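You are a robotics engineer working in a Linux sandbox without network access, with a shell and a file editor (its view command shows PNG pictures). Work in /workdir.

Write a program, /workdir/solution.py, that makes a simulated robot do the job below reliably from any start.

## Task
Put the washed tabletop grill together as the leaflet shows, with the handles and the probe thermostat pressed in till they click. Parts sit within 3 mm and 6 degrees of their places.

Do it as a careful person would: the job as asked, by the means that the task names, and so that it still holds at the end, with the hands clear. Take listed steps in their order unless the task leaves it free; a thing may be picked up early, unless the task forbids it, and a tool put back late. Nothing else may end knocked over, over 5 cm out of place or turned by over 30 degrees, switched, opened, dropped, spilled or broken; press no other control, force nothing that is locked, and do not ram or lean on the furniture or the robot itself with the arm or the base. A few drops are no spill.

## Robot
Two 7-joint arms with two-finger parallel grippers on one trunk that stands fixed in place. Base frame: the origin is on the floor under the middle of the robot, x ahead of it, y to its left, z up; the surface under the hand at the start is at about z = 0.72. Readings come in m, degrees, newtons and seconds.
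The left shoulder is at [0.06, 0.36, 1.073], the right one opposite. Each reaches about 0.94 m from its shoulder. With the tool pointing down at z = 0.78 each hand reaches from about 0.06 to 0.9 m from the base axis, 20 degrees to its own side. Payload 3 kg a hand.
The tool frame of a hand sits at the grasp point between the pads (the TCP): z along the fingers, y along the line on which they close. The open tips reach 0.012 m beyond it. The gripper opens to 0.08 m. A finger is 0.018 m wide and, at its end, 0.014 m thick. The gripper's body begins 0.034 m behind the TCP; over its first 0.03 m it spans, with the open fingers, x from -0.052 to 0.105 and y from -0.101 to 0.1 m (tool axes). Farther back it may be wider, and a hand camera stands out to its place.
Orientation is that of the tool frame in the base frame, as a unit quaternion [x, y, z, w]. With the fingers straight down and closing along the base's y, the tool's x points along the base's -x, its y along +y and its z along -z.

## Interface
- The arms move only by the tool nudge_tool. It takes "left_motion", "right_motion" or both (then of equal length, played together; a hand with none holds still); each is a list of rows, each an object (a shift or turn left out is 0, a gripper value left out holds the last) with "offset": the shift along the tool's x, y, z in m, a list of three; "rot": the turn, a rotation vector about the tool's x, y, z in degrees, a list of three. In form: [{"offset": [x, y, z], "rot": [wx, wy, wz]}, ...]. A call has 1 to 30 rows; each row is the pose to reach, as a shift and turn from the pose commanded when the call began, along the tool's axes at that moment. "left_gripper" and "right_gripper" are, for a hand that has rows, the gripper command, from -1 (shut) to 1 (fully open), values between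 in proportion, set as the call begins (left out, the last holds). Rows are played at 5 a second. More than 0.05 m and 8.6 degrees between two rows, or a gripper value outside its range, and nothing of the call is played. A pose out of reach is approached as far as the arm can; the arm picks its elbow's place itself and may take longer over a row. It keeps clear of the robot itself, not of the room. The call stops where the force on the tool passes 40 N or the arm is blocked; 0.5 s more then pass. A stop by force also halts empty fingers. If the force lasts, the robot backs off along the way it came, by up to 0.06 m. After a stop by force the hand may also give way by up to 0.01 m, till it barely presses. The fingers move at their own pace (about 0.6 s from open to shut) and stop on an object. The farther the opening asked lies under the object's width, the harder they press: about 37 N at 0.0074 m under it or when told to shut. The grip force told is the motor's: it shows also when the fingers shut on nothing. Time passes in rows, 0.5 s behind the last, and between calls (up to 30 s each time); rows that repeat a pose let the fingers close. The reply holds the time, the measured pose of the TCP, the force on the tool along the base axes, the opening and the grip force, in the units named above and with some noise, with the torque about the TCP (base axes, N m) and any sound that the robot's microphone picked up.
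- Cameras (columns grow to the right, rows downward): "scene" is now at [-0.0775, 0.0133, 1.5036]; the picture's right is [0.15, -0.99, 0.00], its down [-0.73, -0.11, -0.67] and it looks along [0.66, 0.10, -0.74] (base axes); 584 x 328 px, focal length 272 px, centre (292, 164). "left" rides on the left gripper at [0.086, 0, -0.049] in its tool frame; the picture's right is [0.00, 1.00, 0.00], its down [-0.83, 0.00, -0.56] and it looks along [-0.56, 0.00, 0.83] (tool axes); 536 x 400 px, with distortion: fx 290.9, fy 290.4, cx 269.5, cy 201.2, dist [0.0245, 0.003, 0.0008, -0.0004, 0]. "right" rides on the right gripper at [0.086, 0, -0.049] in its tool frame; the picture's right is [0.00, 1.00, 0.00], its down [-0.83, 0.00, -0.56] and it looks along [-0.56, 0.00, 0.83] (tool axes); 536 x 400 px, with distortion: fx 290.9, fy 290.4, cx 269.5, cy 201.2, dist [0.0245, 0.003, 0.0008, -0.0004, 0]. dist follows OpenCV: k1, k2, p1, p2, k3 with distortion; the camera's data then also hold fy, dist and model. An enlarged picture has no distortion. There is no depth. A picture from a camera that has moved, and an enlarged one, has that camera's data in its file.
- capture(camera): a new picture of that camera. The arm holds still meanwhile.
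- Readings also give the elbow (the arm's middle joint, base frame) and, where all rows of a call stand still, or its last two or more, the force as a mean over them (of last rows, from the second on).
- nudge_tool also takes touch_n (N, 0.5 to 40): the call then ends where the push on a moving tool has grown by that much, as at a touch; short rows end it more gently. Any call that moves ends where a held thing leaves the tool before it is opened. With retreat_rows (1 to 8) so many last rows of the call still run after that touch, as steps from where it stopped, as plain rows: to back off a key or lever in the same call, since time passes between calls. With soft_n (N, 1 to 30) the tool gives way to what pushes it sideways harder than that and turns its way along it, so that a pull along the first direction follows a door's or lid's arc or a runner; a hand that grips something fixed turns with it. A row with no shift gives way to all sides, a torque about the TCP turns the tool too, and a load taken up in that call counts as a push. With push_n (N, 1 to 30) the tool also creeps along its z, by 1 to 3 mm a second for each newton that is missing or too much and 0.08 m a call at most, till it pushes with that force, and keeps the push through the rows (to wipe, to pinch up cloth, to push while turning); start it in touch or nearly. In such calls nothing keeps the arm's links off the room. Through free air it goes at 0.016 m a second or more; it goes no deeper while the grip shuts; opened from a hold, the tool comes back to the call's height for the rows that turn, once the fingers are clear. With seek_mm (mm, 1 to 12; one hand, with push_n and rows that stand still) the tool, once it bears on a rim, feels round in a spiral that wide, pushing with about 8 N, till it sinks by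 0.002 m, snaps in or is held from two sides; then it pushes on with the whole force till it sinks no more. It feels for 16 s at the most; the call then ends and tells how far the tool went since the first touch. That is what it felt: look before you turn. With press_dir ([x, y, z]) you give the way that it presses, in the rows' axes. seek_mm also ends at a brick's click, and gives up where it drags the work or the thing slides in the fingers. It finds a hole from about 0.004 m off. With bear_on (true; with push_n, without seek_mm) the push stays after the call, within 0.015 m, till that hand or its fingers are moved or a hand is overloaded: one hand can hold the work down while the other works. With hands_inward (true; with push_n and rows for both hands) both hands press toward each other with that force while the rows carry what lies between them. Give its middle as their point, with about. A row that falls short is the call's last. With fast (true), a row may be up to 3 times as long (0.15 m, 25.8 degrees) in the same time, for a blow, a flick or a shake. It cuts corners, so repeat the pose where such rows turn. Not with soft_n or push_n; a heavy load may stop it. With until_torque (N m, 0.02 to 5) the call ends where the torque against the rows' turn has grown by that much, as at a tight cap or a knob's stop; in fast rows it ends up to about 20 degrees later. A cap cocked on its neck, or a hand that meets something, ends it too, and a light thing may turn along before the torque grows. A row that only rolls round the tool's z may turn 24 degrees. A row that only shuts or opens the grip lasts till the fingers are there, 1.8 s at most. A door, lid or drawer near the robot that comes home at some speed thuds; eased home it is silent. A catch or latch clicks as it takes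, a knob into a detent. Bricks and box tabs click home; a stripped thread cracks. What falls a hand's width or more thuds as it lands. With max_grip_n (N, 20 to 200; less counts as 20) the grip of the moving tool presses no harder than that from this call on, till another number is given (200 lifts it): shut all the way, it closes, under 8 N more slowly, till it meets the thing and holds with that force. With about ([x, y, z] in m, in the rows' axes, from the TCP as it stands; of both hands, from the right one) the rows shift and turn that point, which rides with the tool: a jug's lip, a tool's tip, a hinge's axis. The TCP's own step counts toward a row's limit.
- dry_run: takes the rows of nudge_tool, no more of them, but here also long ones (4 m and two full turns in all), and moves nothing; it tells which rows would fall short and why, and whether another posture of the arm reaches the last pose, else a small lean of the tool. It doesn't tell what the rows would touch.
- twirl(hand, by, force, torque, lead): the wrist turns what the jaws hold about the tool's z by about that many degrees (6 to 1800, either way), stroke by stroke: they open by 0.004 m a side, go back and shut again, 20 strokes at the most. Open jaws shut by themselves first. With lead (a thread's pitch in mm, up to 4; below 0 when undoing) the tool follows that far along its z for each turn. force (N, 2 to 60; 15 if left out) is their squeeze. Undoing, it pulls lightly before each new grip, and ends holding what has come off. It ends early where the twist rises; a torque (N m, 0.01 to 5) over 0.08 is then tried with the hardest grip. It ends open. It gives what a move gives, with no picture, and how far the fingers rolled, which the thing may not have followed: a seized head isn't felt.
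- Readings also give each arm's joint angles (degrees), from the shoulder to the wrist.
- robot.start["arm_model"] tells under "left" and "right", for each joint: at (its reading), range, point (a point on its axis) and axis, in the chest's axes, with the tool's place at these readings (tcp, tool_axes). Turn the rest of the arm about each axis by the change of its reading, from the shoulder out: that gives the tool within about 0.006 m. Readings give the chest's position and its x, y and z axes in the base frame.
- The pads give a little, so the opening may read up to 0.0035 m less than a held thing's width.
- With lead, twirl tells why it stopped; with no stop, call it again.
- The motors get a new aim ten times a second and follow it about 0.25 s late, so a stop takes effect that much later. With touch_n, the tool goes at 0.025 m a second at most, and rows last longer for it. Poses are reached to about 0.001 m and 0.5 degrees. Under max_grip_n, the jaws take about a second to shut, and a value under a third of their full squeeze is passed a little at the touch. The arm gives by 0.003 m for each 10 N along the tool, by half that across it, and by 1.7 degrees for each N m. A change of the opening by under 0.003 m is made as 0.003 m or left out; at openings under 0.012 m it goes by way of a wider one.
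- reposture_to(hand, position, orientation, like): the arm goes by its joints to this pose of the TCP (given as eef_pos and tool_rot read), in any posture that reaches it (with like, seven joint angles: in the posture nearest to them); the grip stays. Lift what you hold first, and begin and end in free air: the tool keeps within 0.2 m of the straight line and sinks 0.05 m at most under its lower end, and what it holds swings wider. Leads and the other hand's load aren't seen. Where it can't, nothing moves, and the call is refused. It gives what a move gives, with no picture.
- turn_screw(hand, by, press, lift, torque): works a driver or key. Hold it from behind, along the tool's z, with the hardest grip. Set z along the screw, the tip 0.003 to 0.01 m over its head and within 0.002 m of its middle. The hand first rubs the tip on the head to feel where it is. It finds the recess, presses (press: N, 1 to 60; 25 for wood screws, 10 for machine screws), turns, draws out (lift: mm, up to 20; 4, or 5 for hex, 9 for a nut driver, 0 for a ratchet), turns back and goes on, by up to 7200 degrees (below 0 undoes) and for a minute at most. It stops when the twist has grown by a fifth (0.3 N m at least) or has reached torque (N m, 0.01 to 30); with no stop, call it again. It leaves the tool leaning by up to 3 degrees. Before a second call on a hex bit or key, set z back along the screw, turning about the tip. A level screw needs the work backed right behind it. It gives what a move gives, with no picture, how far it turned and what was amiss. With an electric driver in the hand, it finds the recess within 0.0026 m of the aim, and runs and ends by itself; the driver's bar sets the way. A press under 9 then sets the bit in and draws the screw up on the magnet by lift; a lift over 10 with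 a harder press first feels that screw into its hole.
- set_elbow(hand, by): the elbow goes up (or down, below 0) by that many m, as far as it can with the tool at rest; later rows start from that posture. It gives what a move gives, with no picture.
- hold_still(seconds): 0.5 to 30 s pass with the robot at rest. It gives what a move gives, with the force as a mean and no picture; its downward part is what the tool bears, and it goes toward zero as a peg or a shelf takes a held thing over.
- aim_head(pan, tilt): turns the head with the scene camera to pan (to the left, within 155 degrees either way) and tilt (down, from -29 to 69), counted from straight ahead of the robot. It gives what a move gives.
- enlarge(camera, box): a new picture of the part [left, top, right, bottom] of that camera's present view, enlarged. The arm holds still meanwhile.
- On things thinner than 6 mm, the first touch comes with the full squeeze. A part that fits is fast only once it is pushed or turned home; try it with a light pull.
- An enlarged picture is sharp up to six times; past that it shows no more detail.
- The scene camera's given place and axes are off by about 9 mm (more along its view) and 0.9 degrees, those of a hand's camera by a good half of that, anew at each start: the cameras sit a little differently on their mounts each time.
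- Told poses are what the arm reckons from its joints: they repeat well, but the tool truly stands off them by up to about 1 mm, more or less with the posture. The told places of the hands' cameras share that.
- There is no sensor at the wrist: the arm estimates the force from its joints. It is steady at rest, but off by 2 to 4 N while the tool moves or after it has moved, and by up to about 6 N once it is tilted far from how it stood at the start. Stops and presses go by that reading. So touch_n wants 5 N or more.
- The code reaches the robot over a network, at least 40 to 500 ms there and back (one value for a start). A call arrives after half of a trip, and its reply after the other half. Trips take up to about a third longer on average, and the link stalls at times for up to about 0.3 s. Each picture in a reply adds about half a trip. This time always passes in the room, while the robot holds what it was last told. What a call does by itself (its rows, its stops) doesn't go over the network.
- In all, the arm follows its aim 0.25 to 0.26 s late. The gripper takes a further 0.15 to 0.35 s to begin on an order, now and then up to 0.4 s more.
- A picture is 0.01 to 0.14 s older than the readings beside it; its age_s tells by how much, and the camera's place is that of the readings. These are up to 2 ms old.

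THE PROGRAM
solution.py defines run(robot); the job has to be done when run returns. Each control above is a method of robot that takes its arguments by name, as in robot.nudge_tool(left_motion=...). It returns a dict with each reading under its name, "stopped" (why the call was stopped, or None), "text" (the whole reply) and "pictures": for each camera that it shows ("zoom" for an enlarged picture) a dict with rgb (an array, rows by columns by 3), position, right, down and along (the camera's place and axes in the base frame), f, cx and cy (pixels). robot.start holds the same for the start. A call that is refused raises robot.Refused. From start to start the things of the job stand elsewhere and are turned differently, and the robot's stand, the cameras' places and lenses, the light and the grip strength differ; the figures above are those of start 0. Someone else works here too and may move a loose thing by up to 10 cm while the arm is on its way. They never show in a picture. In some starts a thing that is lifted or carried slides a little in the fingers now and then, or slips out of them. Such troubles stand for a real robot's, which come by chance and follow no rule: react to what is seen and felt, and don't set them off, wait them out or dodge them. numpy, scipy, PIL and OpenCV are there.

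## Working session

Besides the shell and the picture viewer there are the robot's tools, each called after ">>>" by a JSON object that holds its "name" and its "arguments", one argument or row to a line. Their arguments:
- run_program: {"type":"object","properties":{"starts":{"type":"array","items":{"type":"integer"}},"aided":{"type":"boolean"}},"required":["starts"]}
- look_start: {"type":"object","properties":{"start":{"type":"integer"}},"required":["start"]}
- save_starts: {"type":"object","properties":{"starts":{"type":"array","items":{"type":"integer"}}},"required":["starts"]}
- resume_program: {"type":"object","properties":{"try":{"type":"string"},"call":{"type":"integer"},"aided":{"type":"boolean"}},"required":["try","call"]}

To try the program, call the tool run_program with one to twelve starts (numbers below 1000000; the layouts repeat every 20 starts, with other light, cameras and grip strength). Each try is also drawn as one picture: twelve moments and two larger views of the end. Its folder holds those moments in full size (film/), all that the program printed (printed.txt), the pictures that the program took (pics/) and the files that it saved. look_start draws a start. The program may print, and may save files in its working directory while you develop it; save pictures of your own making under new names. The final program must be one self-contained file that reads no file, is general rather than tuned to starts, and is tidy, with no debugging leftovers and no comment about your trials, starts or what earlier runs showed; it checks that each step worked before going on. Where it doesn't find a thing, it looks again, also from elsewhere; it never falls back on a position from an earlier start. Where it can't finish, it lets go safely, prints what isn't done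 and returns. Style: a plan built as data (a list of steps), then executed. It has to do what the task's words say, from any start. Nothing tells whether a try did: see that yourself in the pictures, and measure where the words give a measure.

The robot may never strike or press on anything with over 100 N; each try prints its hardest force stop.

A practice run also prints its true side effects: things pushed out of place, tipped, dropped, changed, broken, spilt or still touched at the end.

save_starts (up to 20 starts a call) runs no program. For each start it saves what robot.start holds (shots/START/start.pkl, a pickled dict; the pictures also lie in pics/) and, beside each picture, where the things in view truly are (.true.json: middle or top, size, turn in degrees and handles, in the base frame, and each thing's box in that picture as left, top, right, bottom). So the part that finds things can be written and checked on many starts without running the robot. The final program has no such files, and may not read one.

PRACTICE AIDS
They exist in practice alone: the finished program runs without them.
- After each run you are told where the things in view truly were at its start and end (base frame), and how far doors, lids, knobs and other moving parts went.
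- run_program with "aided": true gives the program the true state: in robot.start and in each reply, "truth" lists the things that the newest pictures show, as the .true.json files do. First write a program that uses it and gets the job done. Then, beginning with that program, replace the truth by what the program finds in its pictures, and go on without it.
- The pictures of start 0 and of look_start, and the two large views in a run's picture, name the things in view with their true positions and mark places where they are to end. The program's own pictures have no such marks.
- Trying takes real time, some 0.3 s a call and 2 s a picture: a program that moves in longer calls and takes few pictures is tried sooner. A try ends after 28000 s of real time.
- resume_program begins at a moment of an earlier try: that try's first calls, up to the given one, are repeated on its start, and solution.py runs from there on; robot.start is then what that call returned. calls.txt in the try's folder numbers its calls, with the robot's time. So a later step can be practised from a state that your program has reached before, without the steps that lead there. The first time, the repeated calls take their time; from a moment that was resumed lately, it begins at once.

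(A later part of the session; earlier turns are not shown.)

```bash
cd /workdir; cat src/g_bench.py src/h_planning.py src/j_plan.py
```

```text
# ---------------------------------------------------------------------------------------------------------- bench

@dataclass(eq=False)
class Place:
    """Where a part may be put, in the housing's frame."""
    pose: np.ndarray
    clear: tuple = (0, 0, 25)       # the shift by which the part is clear of that place, mm
    drop: float = 0.0               # how far above it the fingers let go, mm
    guided: float = 3.0             # how far before it the part is already guided, mm
    clicks: bool = False


@dataclass(eq=False)
class Part:
    kind: Kind
    pose: np.ndarray
    place: Place = None             # where it was last put
    seated: bool = False

    @property
    def body(self):
        return self.kind.shape, self.pose

    @property
    def middle(self):
        return apply(self.pose, self.kind.shape.middle)


def upright_at(shape, pose):
    """The base's axes at a shape's middle, in the shape's own frame."""
    return inv(pose) @ shift(*apply(pose, shape.middle))


def has_tone(kind, pose, views, others):
    """Whether a place in the views is about as bright, and as grey, as the kind."""
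    colours = []
    for view in views:
        points = apply(pose, kind.shape.filling)
        points = points[view.shows(points, others=others)]
        if len(points):
            colours += list(view.colours(points) / view.usual)
    if not colours:
        return False
    colour, (darkest, brightest, most_coloured) = np.median(colours, 0), kind.tone
    return darkest < colour.mean() < brightest and np.ptp(colour) / max(colour.max(), 0.5) < most_coloured


class Bench:
    """What is known of the table: where the housing stands and where the parts are."""

    def __init__(self, housing):
        self.housing = housing
        self.table = housing        # where the housing stood at first
        self.parts = []
        self.lost = []              # parts that are to be looked for near where they were last known
        self.misses = []            # the kind, spot, arm and hold of each grasp that failed

    def bodies(self, but=None):
        return [(HOUSING, self.housing)] + [part.body for part in self.parts if part is not but]

    def room(self, bodies, but=None, most=0.02):
        return room_between(bodies, self.bodies(but) + [(SURROUNDINGS, self.table)], most)

    def missing(self, kind):
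        return kind.count - sum(part.kind is kind for part in self.parts)

    def loose(self, kind):
        return [part for part in self.parts if part.kind is kind and not part.seated]

    def lose(self, part):
        self.parts.remove(part)
        self.lost.append(part)

    def misses_at(self, part):
        """The arms and holds with which grasps have failed where a part is taken to be."""
        return [(arm, hold) for kind, spot, arm, hold in self.misses
                if kind is part.kind and np.linalg.norm(spot - part.middle) < 12 * MM]

    def plausible(self, kind, pose, views):
        middle = apply(pose, kind.shape.middle)
        return (all(np.linalg.norm(middle - part.middle) > 12 * MM for part in self.parts if part.kind is kind)
                and has_tone(kind, pose, views, self.bodies()) and self.room([(kind.shape, mm(z=3) @ pose)]) > -4 * MM)

    def candidates(self, kind, views, levels):
        """Fits of a kind's shape to the likeliest places in the views, on tops at the levels; the best first."""
        shape, fits = kind.shape, []
        for view, rest, level in itertools.product(views, kind.rests, levels):
            rest = shift(*-apply(rest, shape.middle)[:2]) @ rest
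            sweep = 360 / sum((rest @ twin @ inv(rest))[2, 2] > 0.99 for twin in kind.twins)
            centre = view.ground(view.centre, self.table[2, 3] + level * MM)[0]
            radius = 0.4 * np.linalg.norm(view.pose[:3, 3] - centre) * view.size[0] / view.focal
            poses = (pose for pose in search(view, shape, rest, centre, radius, kind.grid, sweep, 80)
                     if self.plausible(kind, pose, views))
            for pose in itertools.islice(poses, 3 + 2 * kind.count):
                about = upright_at(shape, pose)
                for start in [pose, pose @ about @ turn(z=180) @ inv(about)][:1 + (sweep > 180)]:
                    doubt = spread(2, 2, 3, 2.5, 2.5, 2, upright_at(shape, start))
                    fits.append(fit(shape, start, views, doubt, self.bodies()))
        for found in fits:
            found.score -= 0.05 * len(self.misses_at(Part(kind, found.pose)))
        return sorted(fits, key=lambda found: -found.score)


# ------------------------------------------------------------------------------------------------------- planning

@dataclass
class Move:
    """One pick and place. The twins are the turns of the part under which the hold is meant at either end."""
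    arm: Arm
    hold: Hold
    pick_twin: np.ndarray
    slack: float
    place: Place
    place_twin: np.ndarray


BACK_OFF = mm(z=-55)
FLOOR = Shape()
FLOOR.block((-200, 200), (-200, 200), (-20, 0))


def ways_to_hold(bench, arms, part, pose, clear, slacks):
    """For each arm and hold that can be at a part with this pose: the cost, the twin and the slack that do best."""
    floor = FLOOR, shift(*pose[:2, 3], apply(pose, part.kind.shape.frame)[:, 2].min())
    found = {}
    for arm, hold in itertools.product(arms, part.kind.holds):
        choices = []
        for twin, slack in itertools.product(part.kind.twins, slacks):
            tool = pose @ twin @ hold.pose @ turn(x=slack)
            if tool[2, 2] < -0.55 and abs((pose @ twin @ hold.pose)[2, 1]) < 0.4:
                choices.append((arm.strain(tool) + (slack / 4) ** 2 / 2, tool, twin, slack))
        for cost, tool, twin, slack in sorted(choices, key=lambda choice: choice[0]):
            if cost >= found.get((arm, hold), [np.inf])[0]:
                break
            fingers = finger_shape(hold.opening)
            hands = [(shape, at) for shape in (fingers, PALM) for at in (tool, tool @ mm(z=-15), tool @ mm(z=-30))]
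            room = min(bench.room(hands, part, 5 * MM), room_between([(fingers, tool)], [floor]) + 2 * MM) / MM
            if room > 0.3:
                cost += (5 - room) * 0.6 + arm.strain(tool @ BACK_OFF) / 2 + arm.strain(mm(*clear) @ tool) / 2
                if cost < found.get((arm, hold), [np.inf])[0]:
                    found[arm, hold] = cost, twin, slack
    return found


def stops_for(bench, part):
    """Free places where a part may be set down for another hold or for the other arm."""
    kind, stops = part.kind, []
    if kind is HANDLE:
        stops = [Place(mm(0, y, 38), drop=4, guided=7) for y in (153, -153)]
    elif kind is SIDE_GUARD:
        stops = [Place(mm(5, y, 44), (0, 0, 30), guided=14) for y in (129, -129)]
    elif kind not in (BACK_GUARD, CHUTE):
        spots = [(-153, -110, 0), (-153, 0, 0), (-153, 110, 0), (-40, 340, 6)]
        for spot, yaw, rest in itertools.product(spots, turns(0, 90, 180, 270), kind.rests):
            pose = mm(*spot) @ yaw @ shift(*-apply(rest, kind.shape.middle)[:2]) @ rest
            stops.append(Place(inv(bench.housing) @ bench.table @ pose))
    bodies = [[(kind.shape, mm(z=stop.clear[2] * (kind in (HANDLE, SIDE_GUARD)) + 3) @ bench.housing @ stop.pose)]
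              for stop in stops]
    return [stop for stop, body in zip(stops, bodies) if bench.room(body, part) > 0]


def plan_moves(bench, arms, part, seat, stops):
    """The cheapest moves that bring a part to its seat, if need be by way of one or two stops, and their cost."""
    @functools.cache
    def placing(place):
        return ways_to_hold(bench, arms, part, mm(z=place.drop) @ bench.housing @ place.pose, place.clear, [0])

    def cheapest(sources, place):
        options = [(np.inf, [])]
        for cost, moves, picking in sources:
            for (arm, hold), (pick_cost, pick_twin, slack) in picking.items():
                if (arm, hold) in placing(place):
                    place_cost, place_twin, _ = placing(place)[arm, hold]
                    options.append((cost + 4 + hold.cost + pick_cost + place_cost,
                                    moves + [Move(arm, hold, pick_twin, slack, place, place_twin)]))
        return min(options, key=lambda option: option[0])

    misses = bench.misses_at(part)
    picking = ways_to_hold(bench, arms, part, part.pose, (0, 0, 40), part.kind.slack)
    sources = [(0, [], {way: (cost + 6 * misses.count(way), *rest) for way, (cost, *rest) in picking.items()})]
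    best = cheapest(sources, seat)
    for enough in (20, 45):
        if best[0] > enough:
            sources = [(*cheapest(sources, stop), placing(stop)) for stop in stops]
            best = min(best, cheapest(sources, seat), key=lambda option: option[0])
    return best


# ----------------------------------------------------------------------------------------------------------- plan

PLAN = [
    (CHUTE, Place(mm(-89, 0, 38), (0, 0, 22), drop=10, guided=8)),
    (REFLECTOR, Place(mm(0, 0, 38.2), (0, 0, 32))),
    *[(INSULATOR, Place(mm(x, y, 39.7), (0, 0, 19), drop=9.3)) for x in (55, -55) for y in (95, -95)],
    (ELEMENT, Place(mm(0, -74, 39.7), (0, 0, 30))),
    (PLATE, Place(mm(0, 0, 56.5), (0, 0, 22))),
    *[(HANDLE, Place(mm(0, y, 38), (0, 0, 22), guided=11, clicks=True)) for y in (153, -153)],
    *[(SIDE_GUARD, Place(mm(5, y, 44), (0, 0, 28), guided=14)) for y in (129, -129)],
    (BACK_GUARD, Place(mm(89.5, 0, 44) @ turn(z=90), (0, 0, 28), guided=14)),
    (WARMER, Place(mm(43, 0, 96), (0, 0, 28))),
    (THERMOSTAT, Place(mm(-104, -88, 10), (-45, 0, 0), guided=25, clicks=True)),
    (CUP, Place(mm(-72.3, 0, 10), (-87, 0, 0), drop=2)),
]


def run(robot):
    job = Job(robot)
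    job.get_bearings()
    job.survey([kind for kind, _ in PLAN])
    for kind, seat in PLAN:
        job.carry_out(kind, seat)
    job.park()
```

```bash
cd /workdir; cat src/i_job.py
```

```text
# --------------------------------------------------------------------------------------------------- getting about

class Pilot:
    """Moves the two arms about over the table."""

    def __init__(self, robot):
        self.robot = robot
        self.arms = Arm(robot, "right"), Arm(robot, "left")
        self.bench = None

    def travel(self, arm, pose, gap=None):
        """Takes a hand up, across at a height at which it clears everything, and down to a pose."""
        if pose is not arm.home:
            self.park(but=arm)
        speed = arm.load.kind.speed if arm.load else 1.0
        for height in min(arm.pose[2, 3], pose[2, 3]) + np.arange(0, 0.3, 0.015):
            path = arm.route(pose, height)
            if self.is_clear(arm, path, gap):
                break
        for leg in (path[:1], path[1:], [pose]):
            distance, angle = apart(arm.pose, leg[-1])
            if distance > 3 * MM or angle > 1:
                arm.move(*leg, speed=speed, gap=gap if len(leg) > 1 else None)
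            if len(leg) > 1:
                arm.raise_elbow()
        if gap is not None and abs(arm.opening - gap) > 3:
            arm.set_gap(gap)

    def is_clear(self, arm, path, gap):
        if self.bench is None:
            return True
        others = self.bench.bodies(arm.load) + [(SURROUNDINGS, self.bench.table @ mm(z=35))]
        for a, b in zip(path, path[1:]):
            step = as_step(inv(a) @ b)
            for share in np.linspace(0, 1, int(np.linalg.norm(step) / 0.03) + 2):
                if room_between(arm.bodies(a @ as_pose(step * share), gap), others, 12 * MM) < 12 * MM:
                    return False
        return True

    def park(self, but=None):
        for arm in self.arms:
            if arm is not but and apart(arm.pose, arm.home)[0] > 0.03:
                self.travel(arm, arm.home, OPEN)


# -------------------------------------------------------------------------------------------------------- looking

RIGHT_HAND_KINDS = [CUP, THERMOSTAT, ELEMENT, WARMER, HANDLE, CHUTE, INSULATOR]
AREAS = [((0.0, 0.38), 0.36, [PLATE, REFLECTOR]),           # middle, viewing distance, and the kinds likely there
         ((0.16, 0.0), 0.24, [BACK_GUARD, SIDE_GUARD]),
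         ((0.0, -0.24), 0.32, RIGHT_HAND_KINDS),
         ((0.0, -0.46), 0.34, RIGHT_HAND_KINDS)]
ANGLES = [(0, 22), (75, 22), (-75, 22), (40, 35), (-40, 35), (0, 42)]       # bearings and slants to look from


class Scout(Pilot):
    """Finds the housing and the parts."""

    def __init__(self, robot):
        super().__init__(robot)
        self.head = Camera(robot, "scene", np.eye(4))

    def look(self, arm, target, bearing, slant, distance, points=None):
        """A hand camera's picture of a target, or None where that viewpoint is awkward."""
        pose = arm.viewpoint(target, bearing, slant, distance)
        if arm.strain(pose) > 5 or self.bench.room(arm.bodies(pose, OPEN)) < 0.02:
            return None
        self.travel(arm, pose, OPEN)
        return arm.picture(points)

    def inspect(self, centre, distance, points=None, first=0):
        """Two views of a spot from different sides, by whichever arm can take them."""
        views = []
        for arm in sorted(self.arms, key=lambda arm: np.linalg.norm(arm.points[0] - centre)):
            for bearing, slant in ANGLES[first:] + ANGLES[:first]:
                if len(views) < 2:
                    views += filter(None, [self.look(arm, centre, -bearing * arm.side, slant, distance, points)])
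        return views

    def overview(self, points=None):
        view = self.head.picture(np.eye(4), points)
        view.blockers = [body for arm in self.arms for body in (arm.limbs(), *arm.bodies(arm.pose)[:2])]
        return view

    def sight_housing(self, view, near, radius, grid, sweep, others=()):
        poses = search(view, HOUSING, turn(z=heading(near)), near[:3, 3], radius, grid, sweep, keep=4)
        fits = [fit(HOUSING, pose, [view], spread(2 * grid, 2 * grid, 3, 0.6, 0.6, 1), others) for pose in poses]
        return max(fits, key=lambda found: found.score, default=Fit(near, 0, 0))

    def find_housing(self):
        """The red housing's rough pose, from the head camera."""
        for pan, tilt in ((None, None), (0, 48), (25, 45), (-25, 45)):
            if pan is not None:
                self.head.place = View(self.robot.aim_head(pan=pan, tilt=tilt)["pictures"]["scene"]).told
            view = self.overview()
            red, green, blue = np.moveaxis(view.smooth, 2, 0)
            mask = ((red > 1.8 * green) & (red > 1.8 * blue) & (red > 40)).astype(np.uint8)
            _, _, stats, centres = cv2.connectedComponentsWithStats(cv2.dilate(mask, np.ones((3, 3))))
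            for blob in np.argsort(-stats[1:, cv2.CC_STAT_AREA])[:3] + 1:
                centre = view.ground(centres[blob], TABLE_HEIGHT + 0.04)[0]
                close = self.overview(around(centre, 0.2))
                found = self.sight_housing(close, shift(*centre[:2], TABLE_HEIGHT), 0.07, 2.5, 90)
                if found.score > 0.5:
                    return shift(*found.pose[:2, 3], TABLE_HEIGHT) @ turn(z=heading(found.pose))
        raise Trouble("the housing is not to be seen")

    def calibrate_hand(self, arm, housing, doubt):
        """Finds how a hand's camera truly sits; returns the housing's pose as it shows then."""
        centre = apply(housing, (0, 0, 0.05))
        ahead = np.degrees(np.arctan2(*(centre - arm.points[0])[1::-1]))
        views, sightings, pad_view = [], [], None
        for bearing, slant in ((0, 15), (50, 30), (-60, 34), (-120, 34), (-180, 25), (0, 45), (25, 42), (-25, 42)):
            view = len(views) < 4 and self.look(arm, centre, ahead + bearing * arm.side, slant, 0.3, around(centre, 0.17))
            if not view:
                continue
            if pad_view is None:
                pad_view = arm.picture()
                pad_view.blockers = []
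                if sight_pads(pad_view) < 0.5:
                    pad_view, arm.camera.mount[:] = None, np.eye(4)
            found = self.sight_housing(view, housing, 0.05, 1.5, 8)
            if found.score > 0.5:
                views.append(view)
                sightings.append(found.pose)
        if pad_view is None or not views:
            raise Trouble("the %s camera cannot be calibrated" % arm.name)
        housing, arm.camera.focal_scale, _ = calibrate(pad_view, HOUSING, housing, doubt, views, sightings)
        return housing

    def get_bearings(self):
        """Finds the housing, and by it how the three cameras truly sit."""
        self.park()
        housing, doubt = self.find_housing(), spread(20, 20, 3, 0.1, 0.1, 5)
        self.bench = Bench(housing)
        for arm in sorted(self.arms, key=lambda arm: np.linalg.norm(arm.points[0] - housing[:3, 3])):
            housing, doubt = self.calibrate_hand(arm, housing, doubt), spread(1, 1, 1, 0.1, 0.1, 0.15)
        self.bench = Bench(housing)
        self.park()
        view = self.overview(around(apply(housing, HOUSING.middle), 0.17))
        found = self.sight_housing(view, housing, 0.05, 1.5, 8)
        found = fit(HOUSING, found.pose, [view], spread(6, 6, 6, 1, 1, 1))
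        self.head.mount[:] = inv(view.told) @ housing @ inv(found.pose) @ view.pose

    def examine(self, kind, pose, but=None):
        """A closer look from two sides at a place where a part seems to be."""
        shape = kind.shape
        middle, size = apply(pose, shape.middle), np.linalg.norm(np.ptp(shape.bounds, axis=0))
        views = self.inspect(middle, max(0.19, size), np.vstack([apply(pose, shape.frame), around(middle, 0.05)]))
        if not views:
            return Fit(pose, 0, 0)
        return fit(shape, pose, views, spread(2.5, 2.5, 3, 3, 3, 3, upright_at(shape, pose)), self.bench.bodies(but))

    def recognise(self, kind, views, levels=(4,), doubtful=0):
        """Adds the missing parts of a kind that show in the views; so many doubtful places get a closer look."""
        bench, tried = self.bench, []
        for found in bench.candidates(kind, views, levels) if bench.missing(kind) else []:
            middle = apply(found.pose, kind.shape.middle)
            if not bench.missing(kind) or found.score < 0.45:
                break
            if any(np.linalg.norm(middle - other) < 8 * MM for other in tried):
                continue
            if not bench.plausible(kind, found.pose, views):
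                continue
            if found.score < 0.74:
                if len(tried) >= doubtful:
                    break
                tried.append(middle)
                found = self.examine(kind, found.pose)
                found.score -= 0.05 * len(bench.misses_at(Part(kind, found.pose)))
            if found.score > 0.66:
                bench.parts.append(Part(kind, found.pose))

    def survey(self, kinds):
        """Looks over the areas where parts of these kinds are likely to be."""
        seen = []
        for (x, y), distance, likely in AREAS:
            wanted = [kind for kind in likely if kind in kinds and self.bench.missing(kind)]
            if wanted:
                views = self.inspect(apply(self.bench.table, (x, y, 0.01)), distance)
                seen += [(kind, views) for kind in wanted]
                for kind in wanted:
                    self.recognise(kind, views)
        for kind, views in seen:
            self.recognise(kind, views, doubtful=2)

    def scan(self, kind, spot, distance, first=0):
        """Looks for parts of a kind round a spot of the table, and on the housing if that is near."""
        bench = self.bench
        near = np.all(np.abs(apply(inv(bench.housing), spot)[:2]) < (0.16, 0.22))
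        covered = any(part.kind is PLATE and part.seated for part in bench.parts)
        levels = (4,) if not near else (4, 67) if covered else (4, 40, 60)
        views = self.inspect(np.r_[spot[:2], bench.table[2, 3] + 0.01 + 0.03 * near], distance, first=first)
        self.recognise(kind, views, levels, doubtful=2)

    def find(self, kind):
        """Sees to it that a loose part of the kind is known: looks where one was lost, and then ever more widely."""
        bench = self.bench
        for part in [part for part in bench.lost if part.kind is kind]:
            bench.lost.remove(part)
            self.scan(kind, part.middle, 0.3)
        if not bench.loose(kind):
            self.survey([kind])
        last = [spot for other, spot, _, _ in bench.misses if other is kind][-1:] + [bench.housing[:3, 3]]
        spots = [apply(bench.table, (x, y, 0)) for x in (-0.11, 0.11) for y in np.arange(-0.5, 0.55, 0.2)]
        for spot in sorted(spots, key=lambda spot: np.linalg.norm(spot - last[0])):
            if not bench.loose(kind):
                self.scan(kind, spot, 0.27, first=1)
        if not bench.loose(kind):
            raise Trouble("no %s is to be found" % kind.name)

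    def follow_housing(self):
        """A view from the head; by it, the housing and what is seated in it are followed if they have moved."""
        bench = self.bench
        view = self.overview(apply(bench.housing, around((-0.02, 0, 0.06), 0.19)))
        others = bench.bodies()[1:]
        found = fit(HOUSING, bench.housing, [view], spread(1.5, 1.5, 0.1, 0.02, 0.02, 0.5), others)
        if found.score < 0.55 and found.count > 150:
            found = max(found, self.sight_housing(view, bench.housing, 0.12, 2.0, 60, others), key=lambda f: f.score)
        if found.score >= 0.55 and found.count > 150:
            for part in bench.parts:
                if part.seated:
                    part.pose = found.pose @ inv(bench.housing) @ part.pose
            bench.housing = found.pose
        return view

    def close_view(self, arm, part, place, mend):
        """A hand camera's picture of a part at a place.

        mend is the small shift that makes the hand's told pose agree with the housing. It is improved by what shows
        of the housing, applied to the view, and returned with it.
        """
        bench, shape = self.bench, part.kind.shape
        points = np.vstack([apply(pose, shape.frame) for pose in (part.pose, bench.housing @ place.pose)])
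        view = arm.picture(np.vstack([points, around(points.mean(0), 0.06)]))
        doubt = spread(0.8, 0.8, 0.6, 0.1, 0.1, 0.1, inv(bench.housing) @ arm.pose)
        found = fit(HOUSING, inv(mend) @ bench.housing, [view], doubt, bench.bodies()[1:])
        if found.score > 0.6:
            mend = bench.housing @ inv(found.pose)
        view.told, view.tool = mend @ view.told, mend @ view.tool
        return view, mend


# ------------------------------------------------------------------------------------------------------- handling

def best_fit(shape, pose, views, doubt, wider, others):
    """A fit within the doubt, or within so many times that where this is clearly better."""
    near = fit(shape, pose, views, doubt, others)
    if near.score > 0.85:
        return near
    far = fit(shape, pose, views, doubt * wider, others)
    return far if far.score > near.score + 0.07 else near


class Job(Scout):
    """Carries out the steps of the plan."""

    def take(self, part, move):
        bench, arm, hold, shape = self.bench, move.arm, move.hold, part.kind.shape
        part.pose = part.pose @ move.pick_twin
        tool = part.pose @ hold.pose @ turn(x=move.slack)
        self.travel(arm, tool @ BACK_OFF, hold.opening)
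        bench.misses.append((part.kind, part.middle, arm, hold))
        view = arm.picture(np.vstack([apply(part.pose, shape.frame), around(tool[:3, 3], 0.04)]))
        doubt = spread(1.5, 1.5, 1, 1, 1, 1.5, upright_at(shape, part.pose))
        found = best_fit(shape, part.pose, [view], doubt, (3, 3, 1, 1, 1, 3), bench.bodies(part))
        if found.score < 0.55:
            raise Lost(part, "is not where it was")
        part.pose = found.pose
        tool = part.pose @ hold.pose @ turn(x=move.slack)
        arm.settle(tool @ mm(z=-32))
        touched = arm.feel(tool @ mm(z=-8), 7, stride=4) or arm.feel(tool @ mm(z=part.kind.reach_down), 5)
        if (inv(tool) @ arm.pose)[2, 3] < -3.5 * MM:
            raise Lost(part, "is not free to be grasped")
        if touched:
            arm.move(arm.pose @ mm(z=-1), speed=0.1)
        arm.set_gap(0)
        if not hold.width - 3.6 < arm.opening < hold.width + 3 + abs(move.slack) / 4:
            raise Lost(part, "did not come between the fingers as it should")
        bench.misses.pop()
        arm.load, arm.grip, part.seated = part, inv(hold.pose), False
        self.origin = part.pose, self.way_out(part.place) if part.place else mm(z=30)
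        if arm.feel(self.origin[1] @ arm.pose, 14, stride=4):
            bench.misses.append((part.kind, part.middle, arm, hold))
            arm.load = None
            raise Lost(part, "is stuck")

    def way_out(self, place):
        return shift(*self.bench.housing[:3, :3] @ place.clear * MM)

    def line_up(self, part, move, mend):
        """Brings the held part exactly before its place; returns the tool's pose at which it will be in there."""
        bench, arm, place = self.bench, move.arm, move.place
        for _ in range(4):
            overview = self.follow_housing()
            view, mend[:] = self.close_view(arm, part, place, mend)
            doubt = spread(1.2, 0.7, 1.5, 0.7, 1.2, 0.5, inv(arm.grip))
            found = best_fit(part.kind.shape, view.tool @ arm.grip, [view, overview], doubt, (4, 2, 4, 3, 7, 3),
                             bench.bodies(part))
            if found.score < 0.5:
                raise Trouble("the %s cannot be made out in the fingers" % part.kind.name)
            arm.grip = inv(view.tool) @ found.pose
            goal = mm(z=place.drop) @ inv(mend) @ bench.housing @ place.pose @ move.place_twin @ inv(arm.grip)
            before = self.way_out(place) @ goal
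            distance, angle = apart(arm.pose, before)
            if np.isinf(arm.strain(goal)) and arm.solve(goal) is None:
                raise Trouble("the %s has turned too far in the fingers" % part.kind.name)
            if distance > 10 * MM:
                arm.move(mm(z=(arm.pose[2, 3] - before[2, 3]) / MM) @ before, speed=0.3)
            arm.settle(before)
            if distance < 4 * MM and angle < 2.5:
                break
        if place.clear[2] == 0:
            goal = self.level_with_table(arm, place, goal)
        return goal

    def level_with_table(self, arm, place, goal):
        """Sets the height at which a part goes in from the front by touching the table with it."""
        height = place.pose[2, 3] + place.drop * MM
        if arm.feel(shift(z=-height - 4 * MM) @ arm.pose, 5):
            goal = shift(z=np.clip(arm.pose[2, 3] + height - goal[2, 3], -4 * MM, 4 * MM)) @ goal
        arm.settle(self.way_out(place) @ goal)
        return goal

    def insert(self, arm, place, goal):
        """Feels the held part into its place; returns whether it has got so far that the hand may let go."""
        inward = -unit(self.way_out(place)[:3, 3])

        def short():
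            return (goal[:3, 3] - arm.pose[:3, 3]) @ inward / MM

        arm.clicked = False
        hangs = place.drop and place.clear[2]
        arm.feel(shift(*inward * (0 if hangs else 6 * MM)) @ goal, 8, stride=2)
        if short() > 3 and not (hangs and short() < place.guided):
            arm.seek(inward, 8)
        if short() > place.guided:
            return False
        for force in (16, 25, 34) if place.clicks else ():
            if not arm.clicked:
                arm.feel(shift(*inward * 22 * MM) @ goal, force, stride=1.2)
        if place.clicks and not arm.clicked:
            return bool(arm.feel(shift(*inward * -8 * MM) @ arm.pose, 6)) and short() < 3
        return True

    def put(self, part, move):
        arm, place, mend = move.arm, move.place, np.eye(4)
        tool = self.bench.housing @ place.pose @ move.place_twin @ inv(arm.grip)
        self.travel(arm, mm(z=place.drop + 22) @ self.way_out(place) @ tool)
        for _ in range(3):
            goal = self.line_up(part, move, mend)
            if self.insert(arm, place, goal):
                self.let_go(arm)
                part.pose, part.place = self.bench.housing @ place.pose @ move.place_twin, place
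                return self.verify(arm, part, mend)
            arm.feel(self.way_out(place) @ goal, 14, stride=4)
        raise Trouble("the %s does not go into its place" % part.kind.name)

    def let_go(self, arm):
        arm.load = None
        if arm.squeezes:
            arm.set_gap(arm.opening + 9)
        arm.move(arm.pose @ BACK_OFF, speed=0.4)

    def verify(self, arm, part, mend):
        """Measures a part that has just been put down; returns whether it sits in its place."""
        shape, overview = part.kind.shape, self.follow_housing()
        view, _ = self.close_view(arm, part, part.place, mend)
        doubt = spread(1.5, 1.5, 2, 1.5, 1.5, 1, upright_at(shape, part.pose))
        found = best_fit(shape, part.pose, [view, overview], doubt, 3, self.bench.bodies(part))
        if found.score < 0.55 or not self.is_at(part, found.pose):
            found = max(self.examine(part.kind, part.pose, part), self.examine(part.kind, found.pose, part),
                        key=lambda found: found.score)
        if found.score < 0.55:
            raise Lost(part, "has not stayed in its place")
        sits, part.pose = self.is_at(part, found.pose), found.pose
        return sits

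    def is_at(self, part, pose):
        """Whether a measured pose agrees with the one that a part has in its place."""
        shape = part.kind.shape
        outward = unit(self.way_out(part.place)[:3, 3])
        proud = (apply(pose, shape.frame) - apply(part.pose, shape.frame)) @ outward
        aside = np.linalg.norm(apply(pose, shape.middle) - part.middle)
        return proud.max() < 4.5 * MM and aside < 4 * MM and apart(pose, part.pose)[1] < 6

    def recover(self, arm, trouble):
        """Frees a hand after a trouble. What it still holds goes back to where it was taken from."""
        part = arm.load
        try:
            if part:
                pose, way_out = self.origin
                self.travel(arm, mm(z=10) @ way_out @ pose @ inv(arm.grip))
                arm.feel(way_out @ pose @ inv(arm.grip), 6, stride=3)
                arm.feel(mm(z=-5) @ pose @ inv(arm.grip), 6, stride=2)
        except Trouble:
            if arm.load:
                arm.feel(mm(z=-200) @ arm.pose, 6, stride=3)
        self.bench.lose(part or trouble.part) if part or isinstance(trouble, Lost) else None
        self.let_go(arm)

    def choose(self, kind, seat):
        """The part that is to go to a seat, and the first of the moves that bring it there."""
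        bench = self.bench
        self.find(kind)
        loose = bench.loose(kind)
        inside = [part for part in loose if np.all(np.abs(apply(inv(bench.housing), part.middle)[:2]) < (0.1, 0.16))]
        for parts, with_stops in itertools.product((inside, loose), (False, True)):
            plans = [(*plan_moves(bench, self.arms, part, seat, stops_for(bench, part) if with_stops else []), part)
                     for part in parts]
            cost, moves, part = min(plans, key=lambda plan: plan[0], default=(np.inf, [], None))
            if cost < (np.inf if with_stops else 20):
                return part, moves[0]
        bench.misses.append((kind, loose[0].middle, None, None))
        raise Lost(loose[0], "cannot be brought to its place by either hand")

    def carry_out(self, kind, seat):
        """Brings a part of the kind to its seat, whatever comes between, or raises the last trouble."""
        last = Trouble("the %s does not sit in its place" % kind.name)
        for _ in range(10):
            arm = None
            try:
                part, move = self.choose(kind, seat)
                arm = move.arm
                self.take(part, move)
                part.seated = self.put(part, move) and move.place is seat
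                if part.seated:
                    return
            except Trouble as trouble:
                last = trouble
                if arm:
                    self.recover(arm, trouble)
                elif isinstance(trouble, Lost):
                    self.bench.lose(trouble.part)
                else:
                    break
        raise last
```

```bash
cd /workdir; cat exp/trace.py exp/plan1.py exp/truth.py exp/sheet.py exp/refit.py; cat dev.py | head -60
```

```text
# ---- development tracing
import pickle, time, sys, traceback, base64
from PIL import Image, ImageDraw
np.set_printoptions(precision=2,suppress=True,linewidth=200)
def log(*a): print(*a,file=open("log.txt","a"))
def rel(A,B): s=as_step(inv(A)@B); return np.r_[s[:3]*1000,np.degrees(s[3:])].round(1)
class Proxy:
    def __init__(s,r): s._r=r; s.n=0; s.start=r.start; s.Refused=r.Refused; s.t=0
    def __getattr__(s,name):
        def call(**k):
            s.n+=1; out=getattr(s._r,name)(**k); s.t=out.get('time',s.t)
            extra=[l for l in out['text'].split('\n') if any(w in l.lower() for w in('sound','heard','click','thud'))]
            if extra: log('   #%d SOUND'%s.n,extra)
            return out
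        return call
G={}
def who(d=2):
    f=sys._getframe(d); names=[]
    while f and len(names)<3: names.append(f.f_code.co_name); f=f.f_back
    return '<'.join(names)
_play=Arm.play
def play(s,poses,gap=None,**o):
    st=_play(s,poses,gap,**o); opt={k:v for k,v in o.items()}
    log('   #%d t%.0f %s %s n%d'%(G['r'].n,G['r'].t,s.name[0],who(),len(poses)),'g%s'%gap if gap is not None else '',opt or '','err',rel(poses[-1],s.pose),'F',s.force,'gap',s.opening.__round__(1),'q',s.angles.round().astype(int) if len(poses)>8 else '',(st or '')[:110])
    return st
Arm.play=play
def overlay(view,items,others=()):
    im=cv2.resize(view.rgb,None,fx=1.5,fy=1.5,interpolation=cv2.INTER_CUBIC)
    for shape,pose in items:
        e=Edges(view,shape,pose,3,others)
        if not e.count: continue
        o,c=e.nearest(1.2)
        for p,oo,cc in zip(e.pixels,o,c):
            q=(p+.5)*1.5-.5; cv2.circle(im,(int(q[0]*16),int(q[1]*16)),14,(0,255,0) if cc>.3 and abs(oo)<1.3 else (255,0,255),-1,cv2.LINE_AA,4)
    return im
def pack(v): return dict(rgb=v.rgb,f=v.focal,cx=v.centre[0]+.5,cy=v.centre[1]+.5,position=v.pose[:3,3],right=v.pose[:3,0],down=v.pose[:3,1],along=v.pose[:3,2],tool=getattr(v,'tool',None),blockers=[(b.planes,b.frame,p) for b,p in v.blockers])
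KINDS=[v for v in list(globals().values()) if isinstance(v,Kind)]
def sname(shape): return 'housing' if shape is HOUSING else next((k.name for k in KINDS if k.shape is shape),'?')
_fit=fit
def fit(shape,pose,views,doubt,others=()):
    f=_fit(shape,pose,views,doubt,others); w=sys._getframe(1).f_code.co_name
    if w not in('candidates','<listcomp>','<genexpr>','sight_housing','sight_pads'):
        G['k']=G.get('k',0)+1; tag='f%03d_%s_%s'%(G['k'],w,sname(shape).split()[-1])
        each=[_fit(shape,f.pose,[v],spread(*[.001]*6),others) for v in views] if len(views)>1 else []
        log('  FIT',tag,'%.2f/%d'%(f.score,f.count),' '.join('%.2f/%d'%(e.score,e.count) for e in each),'moved',rel(pose,f.pose),'in housing',rel(G['job'].bench.housing,f.pose) if G['job'].bench else '')
        pickle.dump(dict(shape=sname(shape),pose=pose,found=f.pose,views=[pack(v) for v in views],doubt=doubt,others=[(sname(s),p) for s,p in others]),open(tag+'.pkl','wb'))
        if shape is not HOUSING or f.score<.6:
            ims=[overlay(v,[(shape,f.pose)],others) for v in views]; h=max(i.shape[0] for i in ims)
            Image.fromarray(np.hstack([np.pad(i,((0,h-i.shape[0]),(0,0),(0,0))) for i in ims])).save(tag+'.jpg',quality=85)
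    return f
_rec=Bench.recognise
def recognise(s,kind,views,*a,**k):
    t=time.time(); n=len(s.parts); out=_rec(s,kind,views,*a,**k)
    log('  RECOGNISE',kind.name,[rel(s.housing,p.pose) for p in s.parts[n:]],'missing',s.missing(kind),'%.0fs'%(time.time()-t))
    for v in views:
        if not hasattr(v,'saved'): G['v']=G.get('v',0)+1; v.saved=1; pickle.dump(pack(v),open('v%02d.pkl'%G['v'],'wb'))
    return out
Bench.recognise=recognise
def state(job):
    b=job.bench
    return dict(housing=b.housing,table=b.table,parts=[(p.kind.name,p.pose,p.seated) for p in b.parts],cams=[(c.place,c.mount,c.focal_scale) for c in(job.left.camera,job.right.camera,job.head)],start=G['start'],k=G.get('k',0))
def restore(robot,st):
    class R: pass
    now=robot.start; robot.start=st['start']; G['start']=st['start']; G['k']=st['k']
    for c in st['start']['pictures'].values(): c['rgb']=np.zeros(c['shape'],'u1')
    job=Job(robot); job.bench=Bench(st['table']); job.bench.housing=st['housing']
    job.bench.parts=[Part(next(k for k in KINDS if k.name==n),p,s) for n,p,s in st['parts']]
    for c,(pl,m,f) in zip((job.left.camera,job.right.camera,job.head),st['cams']): c.place,c.mount[:],c.focal_scale=pl,m,f
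    r=robot.hold_still(seconds=.5)
    for a in job.arms: a.reply=r
    for c in st['start']['pictures'].values(): del c['rgb']
    return job
_take=Job.take
def take(s,part,move):
    h=move.hold.pose
    log(' TAKE',part.kind.name,move.arm.name,'hold',part.kind.holds.index(move.hold),'slack',move.slack,'at',rel(s.bench.housing,part.pose),'to',rel(np.eye(4),move.place.pose))
    return _take(s,part,move)
Job.take=take
_do=Job.do
def do(s,kind,seat):
    i=next(i for i,p in enumerate(PLAN) if p[1] is seat)
    log('STEP',i,kind.name,'call',G['r'].n,'t %.0f'%G['r'].t,'real %.0f'%(time.time()-G['t0'])); pickle.dump(state(s),open('state%02d.pkl'%i,'wb'))
    return _do(s,kind,seat)
Job.do=do
_init=Job.__init__
def init(s,robot): _init(s,robot); G['job']=s
Job.__init__=init
_run=run
def run(robot):
    G['t0']=time.time(); robot=G['r']=Proxy(robot)
    try:
        if RESUME:
            st=pickle.loads(base64.b64decode(RESUME)); job=restore(robot,st); robot.n=st['call']+1; main(job,st['step'])
        else:
            G['start']={k:v for k,v in robot.start.items() if k not in('truth','pictures')}
            G['start']['pictures']={c:{**{k:v for k,v in p.items() if k!='rgb'},'shape':p['rgb'].shape} for c,p in robot.start['pictures'].items()}
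            _run(robot)
    except Exception as e:
        log(traceback.format_exc()); print('EXC',repr(e)[:150])
    log('END t %.0f real %.0f calls %d'%(robot.t,time.time()-G['t0'],robot.n))
def main(job,step):
    for kind,seat in PLAN[step:]: job.do(kind,seat)
    job.park()
RESUME=None
from dev import *
from exp.truth import truth
import time
class Rb: pass
def bench_of(n):
    rb=Rb(); rb.start=pickle.load(open(f'shots/{n}/start.pkl','rb')); job=Job(rb); T=truth(n)
    h=[t for t in T if t['name']=='grill housing'][0]['centre']; B=job.bench=Bench(shift(h[0],h[1],.72))
    for k in {p[0].name:p[0] for p in PLAN}.values():
        for t in T:
            if t['name']!=k.name: continue
            r=k.rests[1] if k is INSULATOR and t['centre'][2]<.73 else np.eye(4)
            p=shift(*t['centre'])@turn(z=t['yaw']+(0 if 'guard' in k.name or r is not None and r[2,2]<.5 else 90))@r@shift(*-k.shape.middle)
            if k is PLATE: p[2,3]=.726
            if k is HANDLE: p[2,3]=.727
            if r[2,2]<.5: p=mm(z=1)@p
            B.parts.append(Part(k,p))
        if k is THERMOSTAT and B.missing(k): B.parts.append(Part(k,B.housing@mm(-95,-235,6)))
    job.find=lambda k:None
    return job
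def step(job,kind,seat):
    B=job.bench; s=[]
    for _ in range(5):
        try: part,m=job.choose(kind,seat)
        except Trouble: s.append('FAIL'); part=sorted(B.loose(kind),key=lambda p:p.pose[0,3])[0]; break
        tool=part.pose@m.pick_twin@m.hold.pose@turn(x=m.slack); t2=mm(z=m.place.drop)@B.housing@m.place.pose@m.place_twin@m.hold.pose
        c=max(m.arm.strain(tool),m.arm.strain(t2))
        s.append('%s%d%s%s'%(m.arm.name[0],kind.holds.index(m.hold),'s%d'%m.slack if m.slack else '','(%.0f)'%c if c>3 else ''))
        part.pose=B.housing@m.place.pose@m.place_twin
        if m.place is seat: break
    part.pose=B.housing@seat.pose; part.seated=True
    return '+'.join(s)
def one(n):
    job=bench_of(n); s='%2d'%n; t0=time.time()
    for kind,seat in PLAN: s+=' %s:%s'%(kind.name.split()[-1][:3],step(job,kind,seat) if job.bench.loose(kind) else 'none')
    return s+' %.0fs'%(time.time()-t0)
if __name__=='__main__':
    from multiprocessing import Pool
    for r in Pool(2).imap(one,eval(sys.argv[1])): print(r)
def why(n,k):
    job=bench_of(n); B=job.bench
    for kind,seat in PLAN[:k]: step(job,kind,seat)
    kind,seat=PLAN[k]; explain(job,sorted(B.loose(kind),key=lambda p:p.pose[0,3])[0],seat)
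def explain(job,part,seat):
    B=job.bench; kind=part.kind
    print('==',kind.name,(part.pose[:3,3]-B.housing[:3,3])*1000,heading(part.pose))
    for nm,pose,slacks in(('pick',part.pose,kind.slack),('place',mm(z=seat.drop)@B.housing@seat.pose,[0])):
        for arm in job.arms:
            s=''
            for i,h in enumerate(kind.holds):
                o=[(arm.strain(pose@t@h.pose@turn(x=sl))+abs(sl)/4,pose@t@h.pose@turn(x=sl)) for t in kind.twins for sl in slacks if (pose@t@h.pose)[2,2]<-.55]
                if not o: continue
                c,tool=min(o,key=lambda x:x[0])
                names=[('hous',(HOUSING,B.housing)),('surr',(SURROUNDINGS,B.table))]+[(p.kind.name[-5:],p.body) for p in B.parts if p is not part]
                r=min((room_between([(sh,tool)],[b])*1000,hn+'/'+nm2) for nm2,b in names for hn,sh in(('f',finger_shape(h.opening)),('p',PALM)))
                s+=' %d:%.0f,%.0f%s'%(i,c,r[0],r[1] if r[0]<2 else '')
                if np.isinf(c) and len(kind.holds)<4: s+=str(arm.solve(tool))
            print('  ',nm,arm.name[0],s)
import json,glob,numpy as np
def truth(n):
    out=[]
    for c in('scene','left','right'):
        for t in json.load(open(f'/workdir/shots/{n}/pics/000_{c}.true.json'))['things']:
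            if not any(o['name']==t['name'] and np.allclose(o['centre'],t['centre'],atol=2e-3) for o in out): out.append(t)
    return out
import sys,glob
from PIL import Image,ImageDraw
sc=float(sys.argv[1]); cols=int(sys.argv[2]); fs=[f for p in sys.argv[3:] for f in sorted(glob.glob(p))]
ims=[Image.open(f).convert('RGB') for f in fs]; ims=[i.resize((int(i.width*sc),int(i.height*sc)),Image.LANCZOS).point(lambda v:255*(v/255)**.75) for i in ims]
for i,f in zip(ims,fs): ImageDraw.Draw(i).text((3,3),f.replace('runs/',''),fill=(0,255,255))
rows=[ims[i:i+cols] for i in range(0,len(ims),cols)]
out=Image.new('RGB',(max(sum(i.width for i in r) for r in rows),sum(max(i.height for i in r) for r in rows))); y=0
for r in rows:
    x=0
    for i in r: out.paste(i,(x,y)); x+=i.width
    y+=max(i.height for i in r)
out.save('/workdir/tmp/a.png'); print(out.size)
from dev import *
import dev
KINDS=[v for v in list(vars(dev).values()) if isinstance(v,Kind)]
def rel(A,B): s=as_step(inv(A)@B); return np.r_[s[:3]*1000,np.degrees(s[3:])].round(1)
def shp(n): return HOUSING if n=='housing' else next(k.shape for k in KINDS if k.name==n)
def unpack(p):
    v=View(p); v.tool=p.get('tool'); v.blockers=[]
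    for planes,frame,pose in p['blockers']:
        b=Shape(); b.planes,b.frame=planes,frame; v.blockers.append((b,pose))
    return v
def loadfit(f):
    d=pickle.load(open(f,'rb')); d['shape']=shp(d['shape']); d['views']=[unpack(p) for p in d['views']]; d['others']=[(shp(n),p) for n,p in d['others'] if n!='?']; return d
if __name__=='__main__':
    fs=sorted(glob.glob(sys.argv[1])); R={}
    for f in fs:
        d=loadfit(f); s=f.split('_')[-1][:5]
        for fin,ne,k in eval(sys.argv[2]):
            Edges.FINEST=fin*MM; dev.NEFF=ne
            r=fit(d['shape'],d['pose'],d['views'],d['doubt']*k,d['others']); m=rel(d['pose'],r.pose)
            s+=' | %.2f %s'%(r.score,' '.join('%4.1f'%x for x in m)); R.setdefault((fin,ne,k),[]).append(np.r_[r.score,abs(m)])
        if len(sys.argv)>3: print(s)
    for k,v in R.items(): print(k,np.mean(v,0),np.min(v,0)[0].round(2))
import glob,pickle,sys
import numpy as np, cv2
from PIL import Image, ImageDraw
for _f in sorted(glob.glob('/workdir/src/[a-y]_*.py')): exec(compile(open(_f).read(),_f,'exec'))
from rect import load,rect,stack
np.set_printoptions(precision=2,suppress=True,linewidth=160)
def draw(view,items,scale=2,gain=1,crop=None,label=None,dots=True):
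    im=view.rgb if gain==1 else (255*(view.rgb/255.)**(1/gain)).astype('u1')
    im=cv2.resize(im,None,fx=scale,fy=scale,interpolation=cv2.INTER_CUBIC)
    for shape,pose in items:
        e=Edges(view,shape,pose,3,[(s,p) for s,p in items if s is not shape])
        if not e.count: continue
        o,c=e.nearest(1.2)
        for p,oo,cc in zip(e.pixels,o,c):
            q=(p+.5)*scale-.5
            cv2.circle(im,(int(q[0]*16),int(q[1]*16)),14,(0,255,0) if cc>.3 and abs(oo)<1 else (255,0,255),-1,cv2.LINE_AA,4)
    im=Image.fromarray(im)
    if crop: im=im.crop([c*scale for c in crop])
    if label: ImageDraw.Draw(im).text((3,3),label,fill=(0,255,255))
    return im
def bundle(build,par,free,pose,views,pose_doubt,mounts=(),widths=(6,4,3,2,2,1.5,1.5,1,1,1),vs=(.0004,.0008),others=(),focal=False,verbose=True):
    """geometry + pose + mounts + per-view nuisance"""
    par=dict(par); start=pose.copy(); told0=[v.told.copy() for v in views]; p0=dict(par)
    nm=len(mounts); nf=len(free); n=6+nf+7*nm+6*len(views)
    for w in widths:
        sh=build(**par); pert=[build(**{**par,k:par[k]+1e-3}) for k in free]
        A=np.zeros((n,n)); b=np.zeros(n); stats=[]
        def prior(i,val,sig):
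            idx=np.arange(i,i+len(val)); A[idx,idx]+=1/np.array(sig)**2; b[idx]-=np.array(val)/np.array(sig)**2
        prior(0,as_step(inv(start)@pose),pose_doubt)
        if nf: prior(6,[par[k]-p0[k] for k in free],[4.]*nf)
        for m in range(nm): prior(6+nf+7*m,np.r_[as_step(mounts[m]),0],[.006]*3+[.015]*3+[.01 if focal else 1e-7])
        for i,v in enumerate(views):
            o=6+nf+7*nm+6*i; prior(o,as_step(inv(told0[i])@v.told),[vs[0]]*3+[vs[1]]*3)
            e=Edges(v,sh,pose,2*w+.5,others)
            if not e.count: continue
            off,wt=e.weigh(w); J=np.zeros((e.count,n)); J[:,:6]=e.by_pose; J[:,o:o+6]=e.by_camera
            eye=apply(inv(pose),v.pose[:3,3]); P=sh.outline(eye)[0]
            for k,s2 in enumerate(pert):
                P2=s2.outline(eye)[0]
                if len(P2)==len(P): J[:,6+k]=np.sum((P2-P)[e.index]*e.by_pose[:,:3],1)/1e-3
            for m in range(nm):
                if v.mount is mounts[m]:
                    J[:,6+nf+7*m:12+nf+7*m]=e.by_camera; J[:,12+nf+7*m]=np.sum((e.pixels-v.centre)*e.normals,1)
            A+=J.T@(J*wt[:,None])/.25; b+=J.T@(wt*off)/.25
            stats.append((e.count,np.mean(wt>.3),np.sqrt(np.sum(wt*off**2)/max(wt.sum(),1e-9))))
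        d=np.linalg.solve(A,b); pose=pose@as_pose(d[:6])
        for k,name in enumerate(free): par[name]+=d[6+k]
        for m in range(nm):
            mounts[m][:]=mounts[m]@as_pose(d[6+nf+7*m:12+nf+7*m])
            for v in views:
                if v.mount is mounts[m]: v.focal*=1+d[12+nf+7*m]
        for i,v in enumerate(views): v.told=v.told@as_pose(d[6+nf+7*nm+6*i:][:6])
    sd=np.sqrt(np.diag(np.linalg.inv(A)))
    if verbose:
        print('pose',pose[:3,3]*1000,np.degrees(as_step(pose)[3:]))
        print(', '.join('%s=%.2f%s'%(k,par[k],'' if sd[6+i]<.15 else '(%.1f)'%sd[6+i]) for i,k in enumerate(free)))
        for m in mounts: print('mount',as_step(m)[:3]*1000,np.degrees(as_step(m)[3:]))
        print('views',' '.join('%d/%.2f/%.2f'%s for s in stats))
        if verbose>1:
```

```bash
cd /workdir; cat > tmp/w.py <<'E'
from exp.plan1 import *
for n,k in ((7,15),(13,7),(11,11),(2,6)):
    why(n,k)
E
export OMP_NUM_THREADS=1; time ./py tmp/w.py
```

```text
== grease cup [-110.1 -340.     6. ] 0.0
   pick r  0:inf,11 1:inf,12 2:inf,11 3:inf,16 4:inf,14 5:inf,16
   pick l  0:1,11 1:1,12 2:0,11 3:0,16 4:3,14 5:0,16
   place r  0:1,5 1:1,7 2:0,2 3:0,3 4:2,5 5:0,-4p/plate
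   place l  0:inf,5 1:inf,7 2:inf,2 3:inf,3 4:inf,5 5:inf,-4p/plate
== cooking plate [-125.  406.    6.] 174.0
   pick r  0:inf,15None 1:inf,15None
   pick l  0:inf,15[-38.22  22.27   0.   149.36  91.98   8.35 -45.59] 1:inf,15[-38.21  22.27   0.   149.36  92.     8.35 134.41]
   place r  0:inf,3None 1:inf,3None
   place l  0:0,3 1:1,3
== sloped splash guard [171. -51.   4.] -96.00000000000001
   pick r  0:inf,3 1:inf,2f/guard 2:inf,2f/guard 3:9,-13p/plate 4:inf,1f/guard 5:inf,3 6:inf,2f/guard 7:inf,2f/guard 8:inf,1f/guard 9:8,-13p/plate 10:inf,2 11:inf,1f/guard 12:inf,1f/guard 13:inf,-0f/guard 14:inf,-1f/guard 15:inf,2 16:inf,1f/guard 17:inf,1f/guard 18:inf,-1f/guard 19:inf,-0f/guard
   pick l  0:6,-14p/plate 1:8,-15p/plate 2:5,-11p/plate 3:inf,1f/guard 4:5,-10p/plate 5:10,-9p/plate 6:5,-11p/plate 7:inf,2f/guard 8:5,-10p/plate 9:inf,1f/guard 10:5,-11p/plate 11:6,-17p/plate 12:4,-8p/plate 13:inf,-0f/guard 14:4,-11p/plate 15:8,-5p/plate 16:4,-8p/plate 17:inf,1f/guard 18:4,-11p/plate 19:inf,-0f/guard
   place r  0:0,10 1:0,8 2:0,7 3:inf,6 4:3,5 5:0,10 6:0,7 7:0,8 8:3,5 9:inf,6 10:0,9 11:0,6 12:1,6 13:2,5 14:3,5 15:0,9 16:1,6 17:0,6 18:3,5 19:2,5
   place l  0:0,10 1:1,8 2:0,7 3:inf,6 4:2,5 5:0,10 6:0,7 7:1,8 8:2,5 9:inf,6 10:0,9 11:0,6 12:1,6 13:inf,5 14:3,5 15:0,9 16:1,6 17:0,6 18:3,5 19:inf,5
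== heating element [ 166.12 -247.93    6.  ] 164.0
   pick r  0:inf,1p/guard 1:inf,6 2:inf,-3p/surr 3:inf,2 4:inf,-3p/surr 5:inf,6 6:inf,3 7:6,3 8:inf,-3p/andle 9:1,3 10:5,-15p/andle 11:0,-3p/andle 12:inf,10 13:inf,8 14:inf,8 15:inf,10 16:inf,8 17:4,4
   pick l  0:inf,1p/guard 1:inf,6 2:inf,-3p/surr 3:inf,2 4:inf,-3p/surr 5:inf,6 6:inf,3 7:inf,-3p/andle 8:7,-15p/andle 9:inf,3 10:7,-15p/andle 11:inf,-3p/andle 12:inf,10 13:inf,8 14:inf,8 15:inf,10 16:inf,8 17:inf,8
   place r  0:inf,5 1:inf,3 2:2,3 3:inf,5 4:inf,3 5:inf,3 6:inf,4 7:inf,2 8:inf,2 9:inf,4 10:inf,2 11:inf,2 12:inf,4 13:inf,2 14:inf,2 15:inf,4 16:inf,2 17:inf,2
   place l  0:2,5 1:0,3 2:inf,3 3:0,5 4:0,3 5:0,3 6:1,4 7:0,2 8:inf,2 9:0,4 10:0,2 11:0,2 12:1,4 13:0,2 14:inf,2 15:1,4 16:0,2 17:0,2
real	2m46.383s
user	2m45.745s
sys	0m0.094s
```

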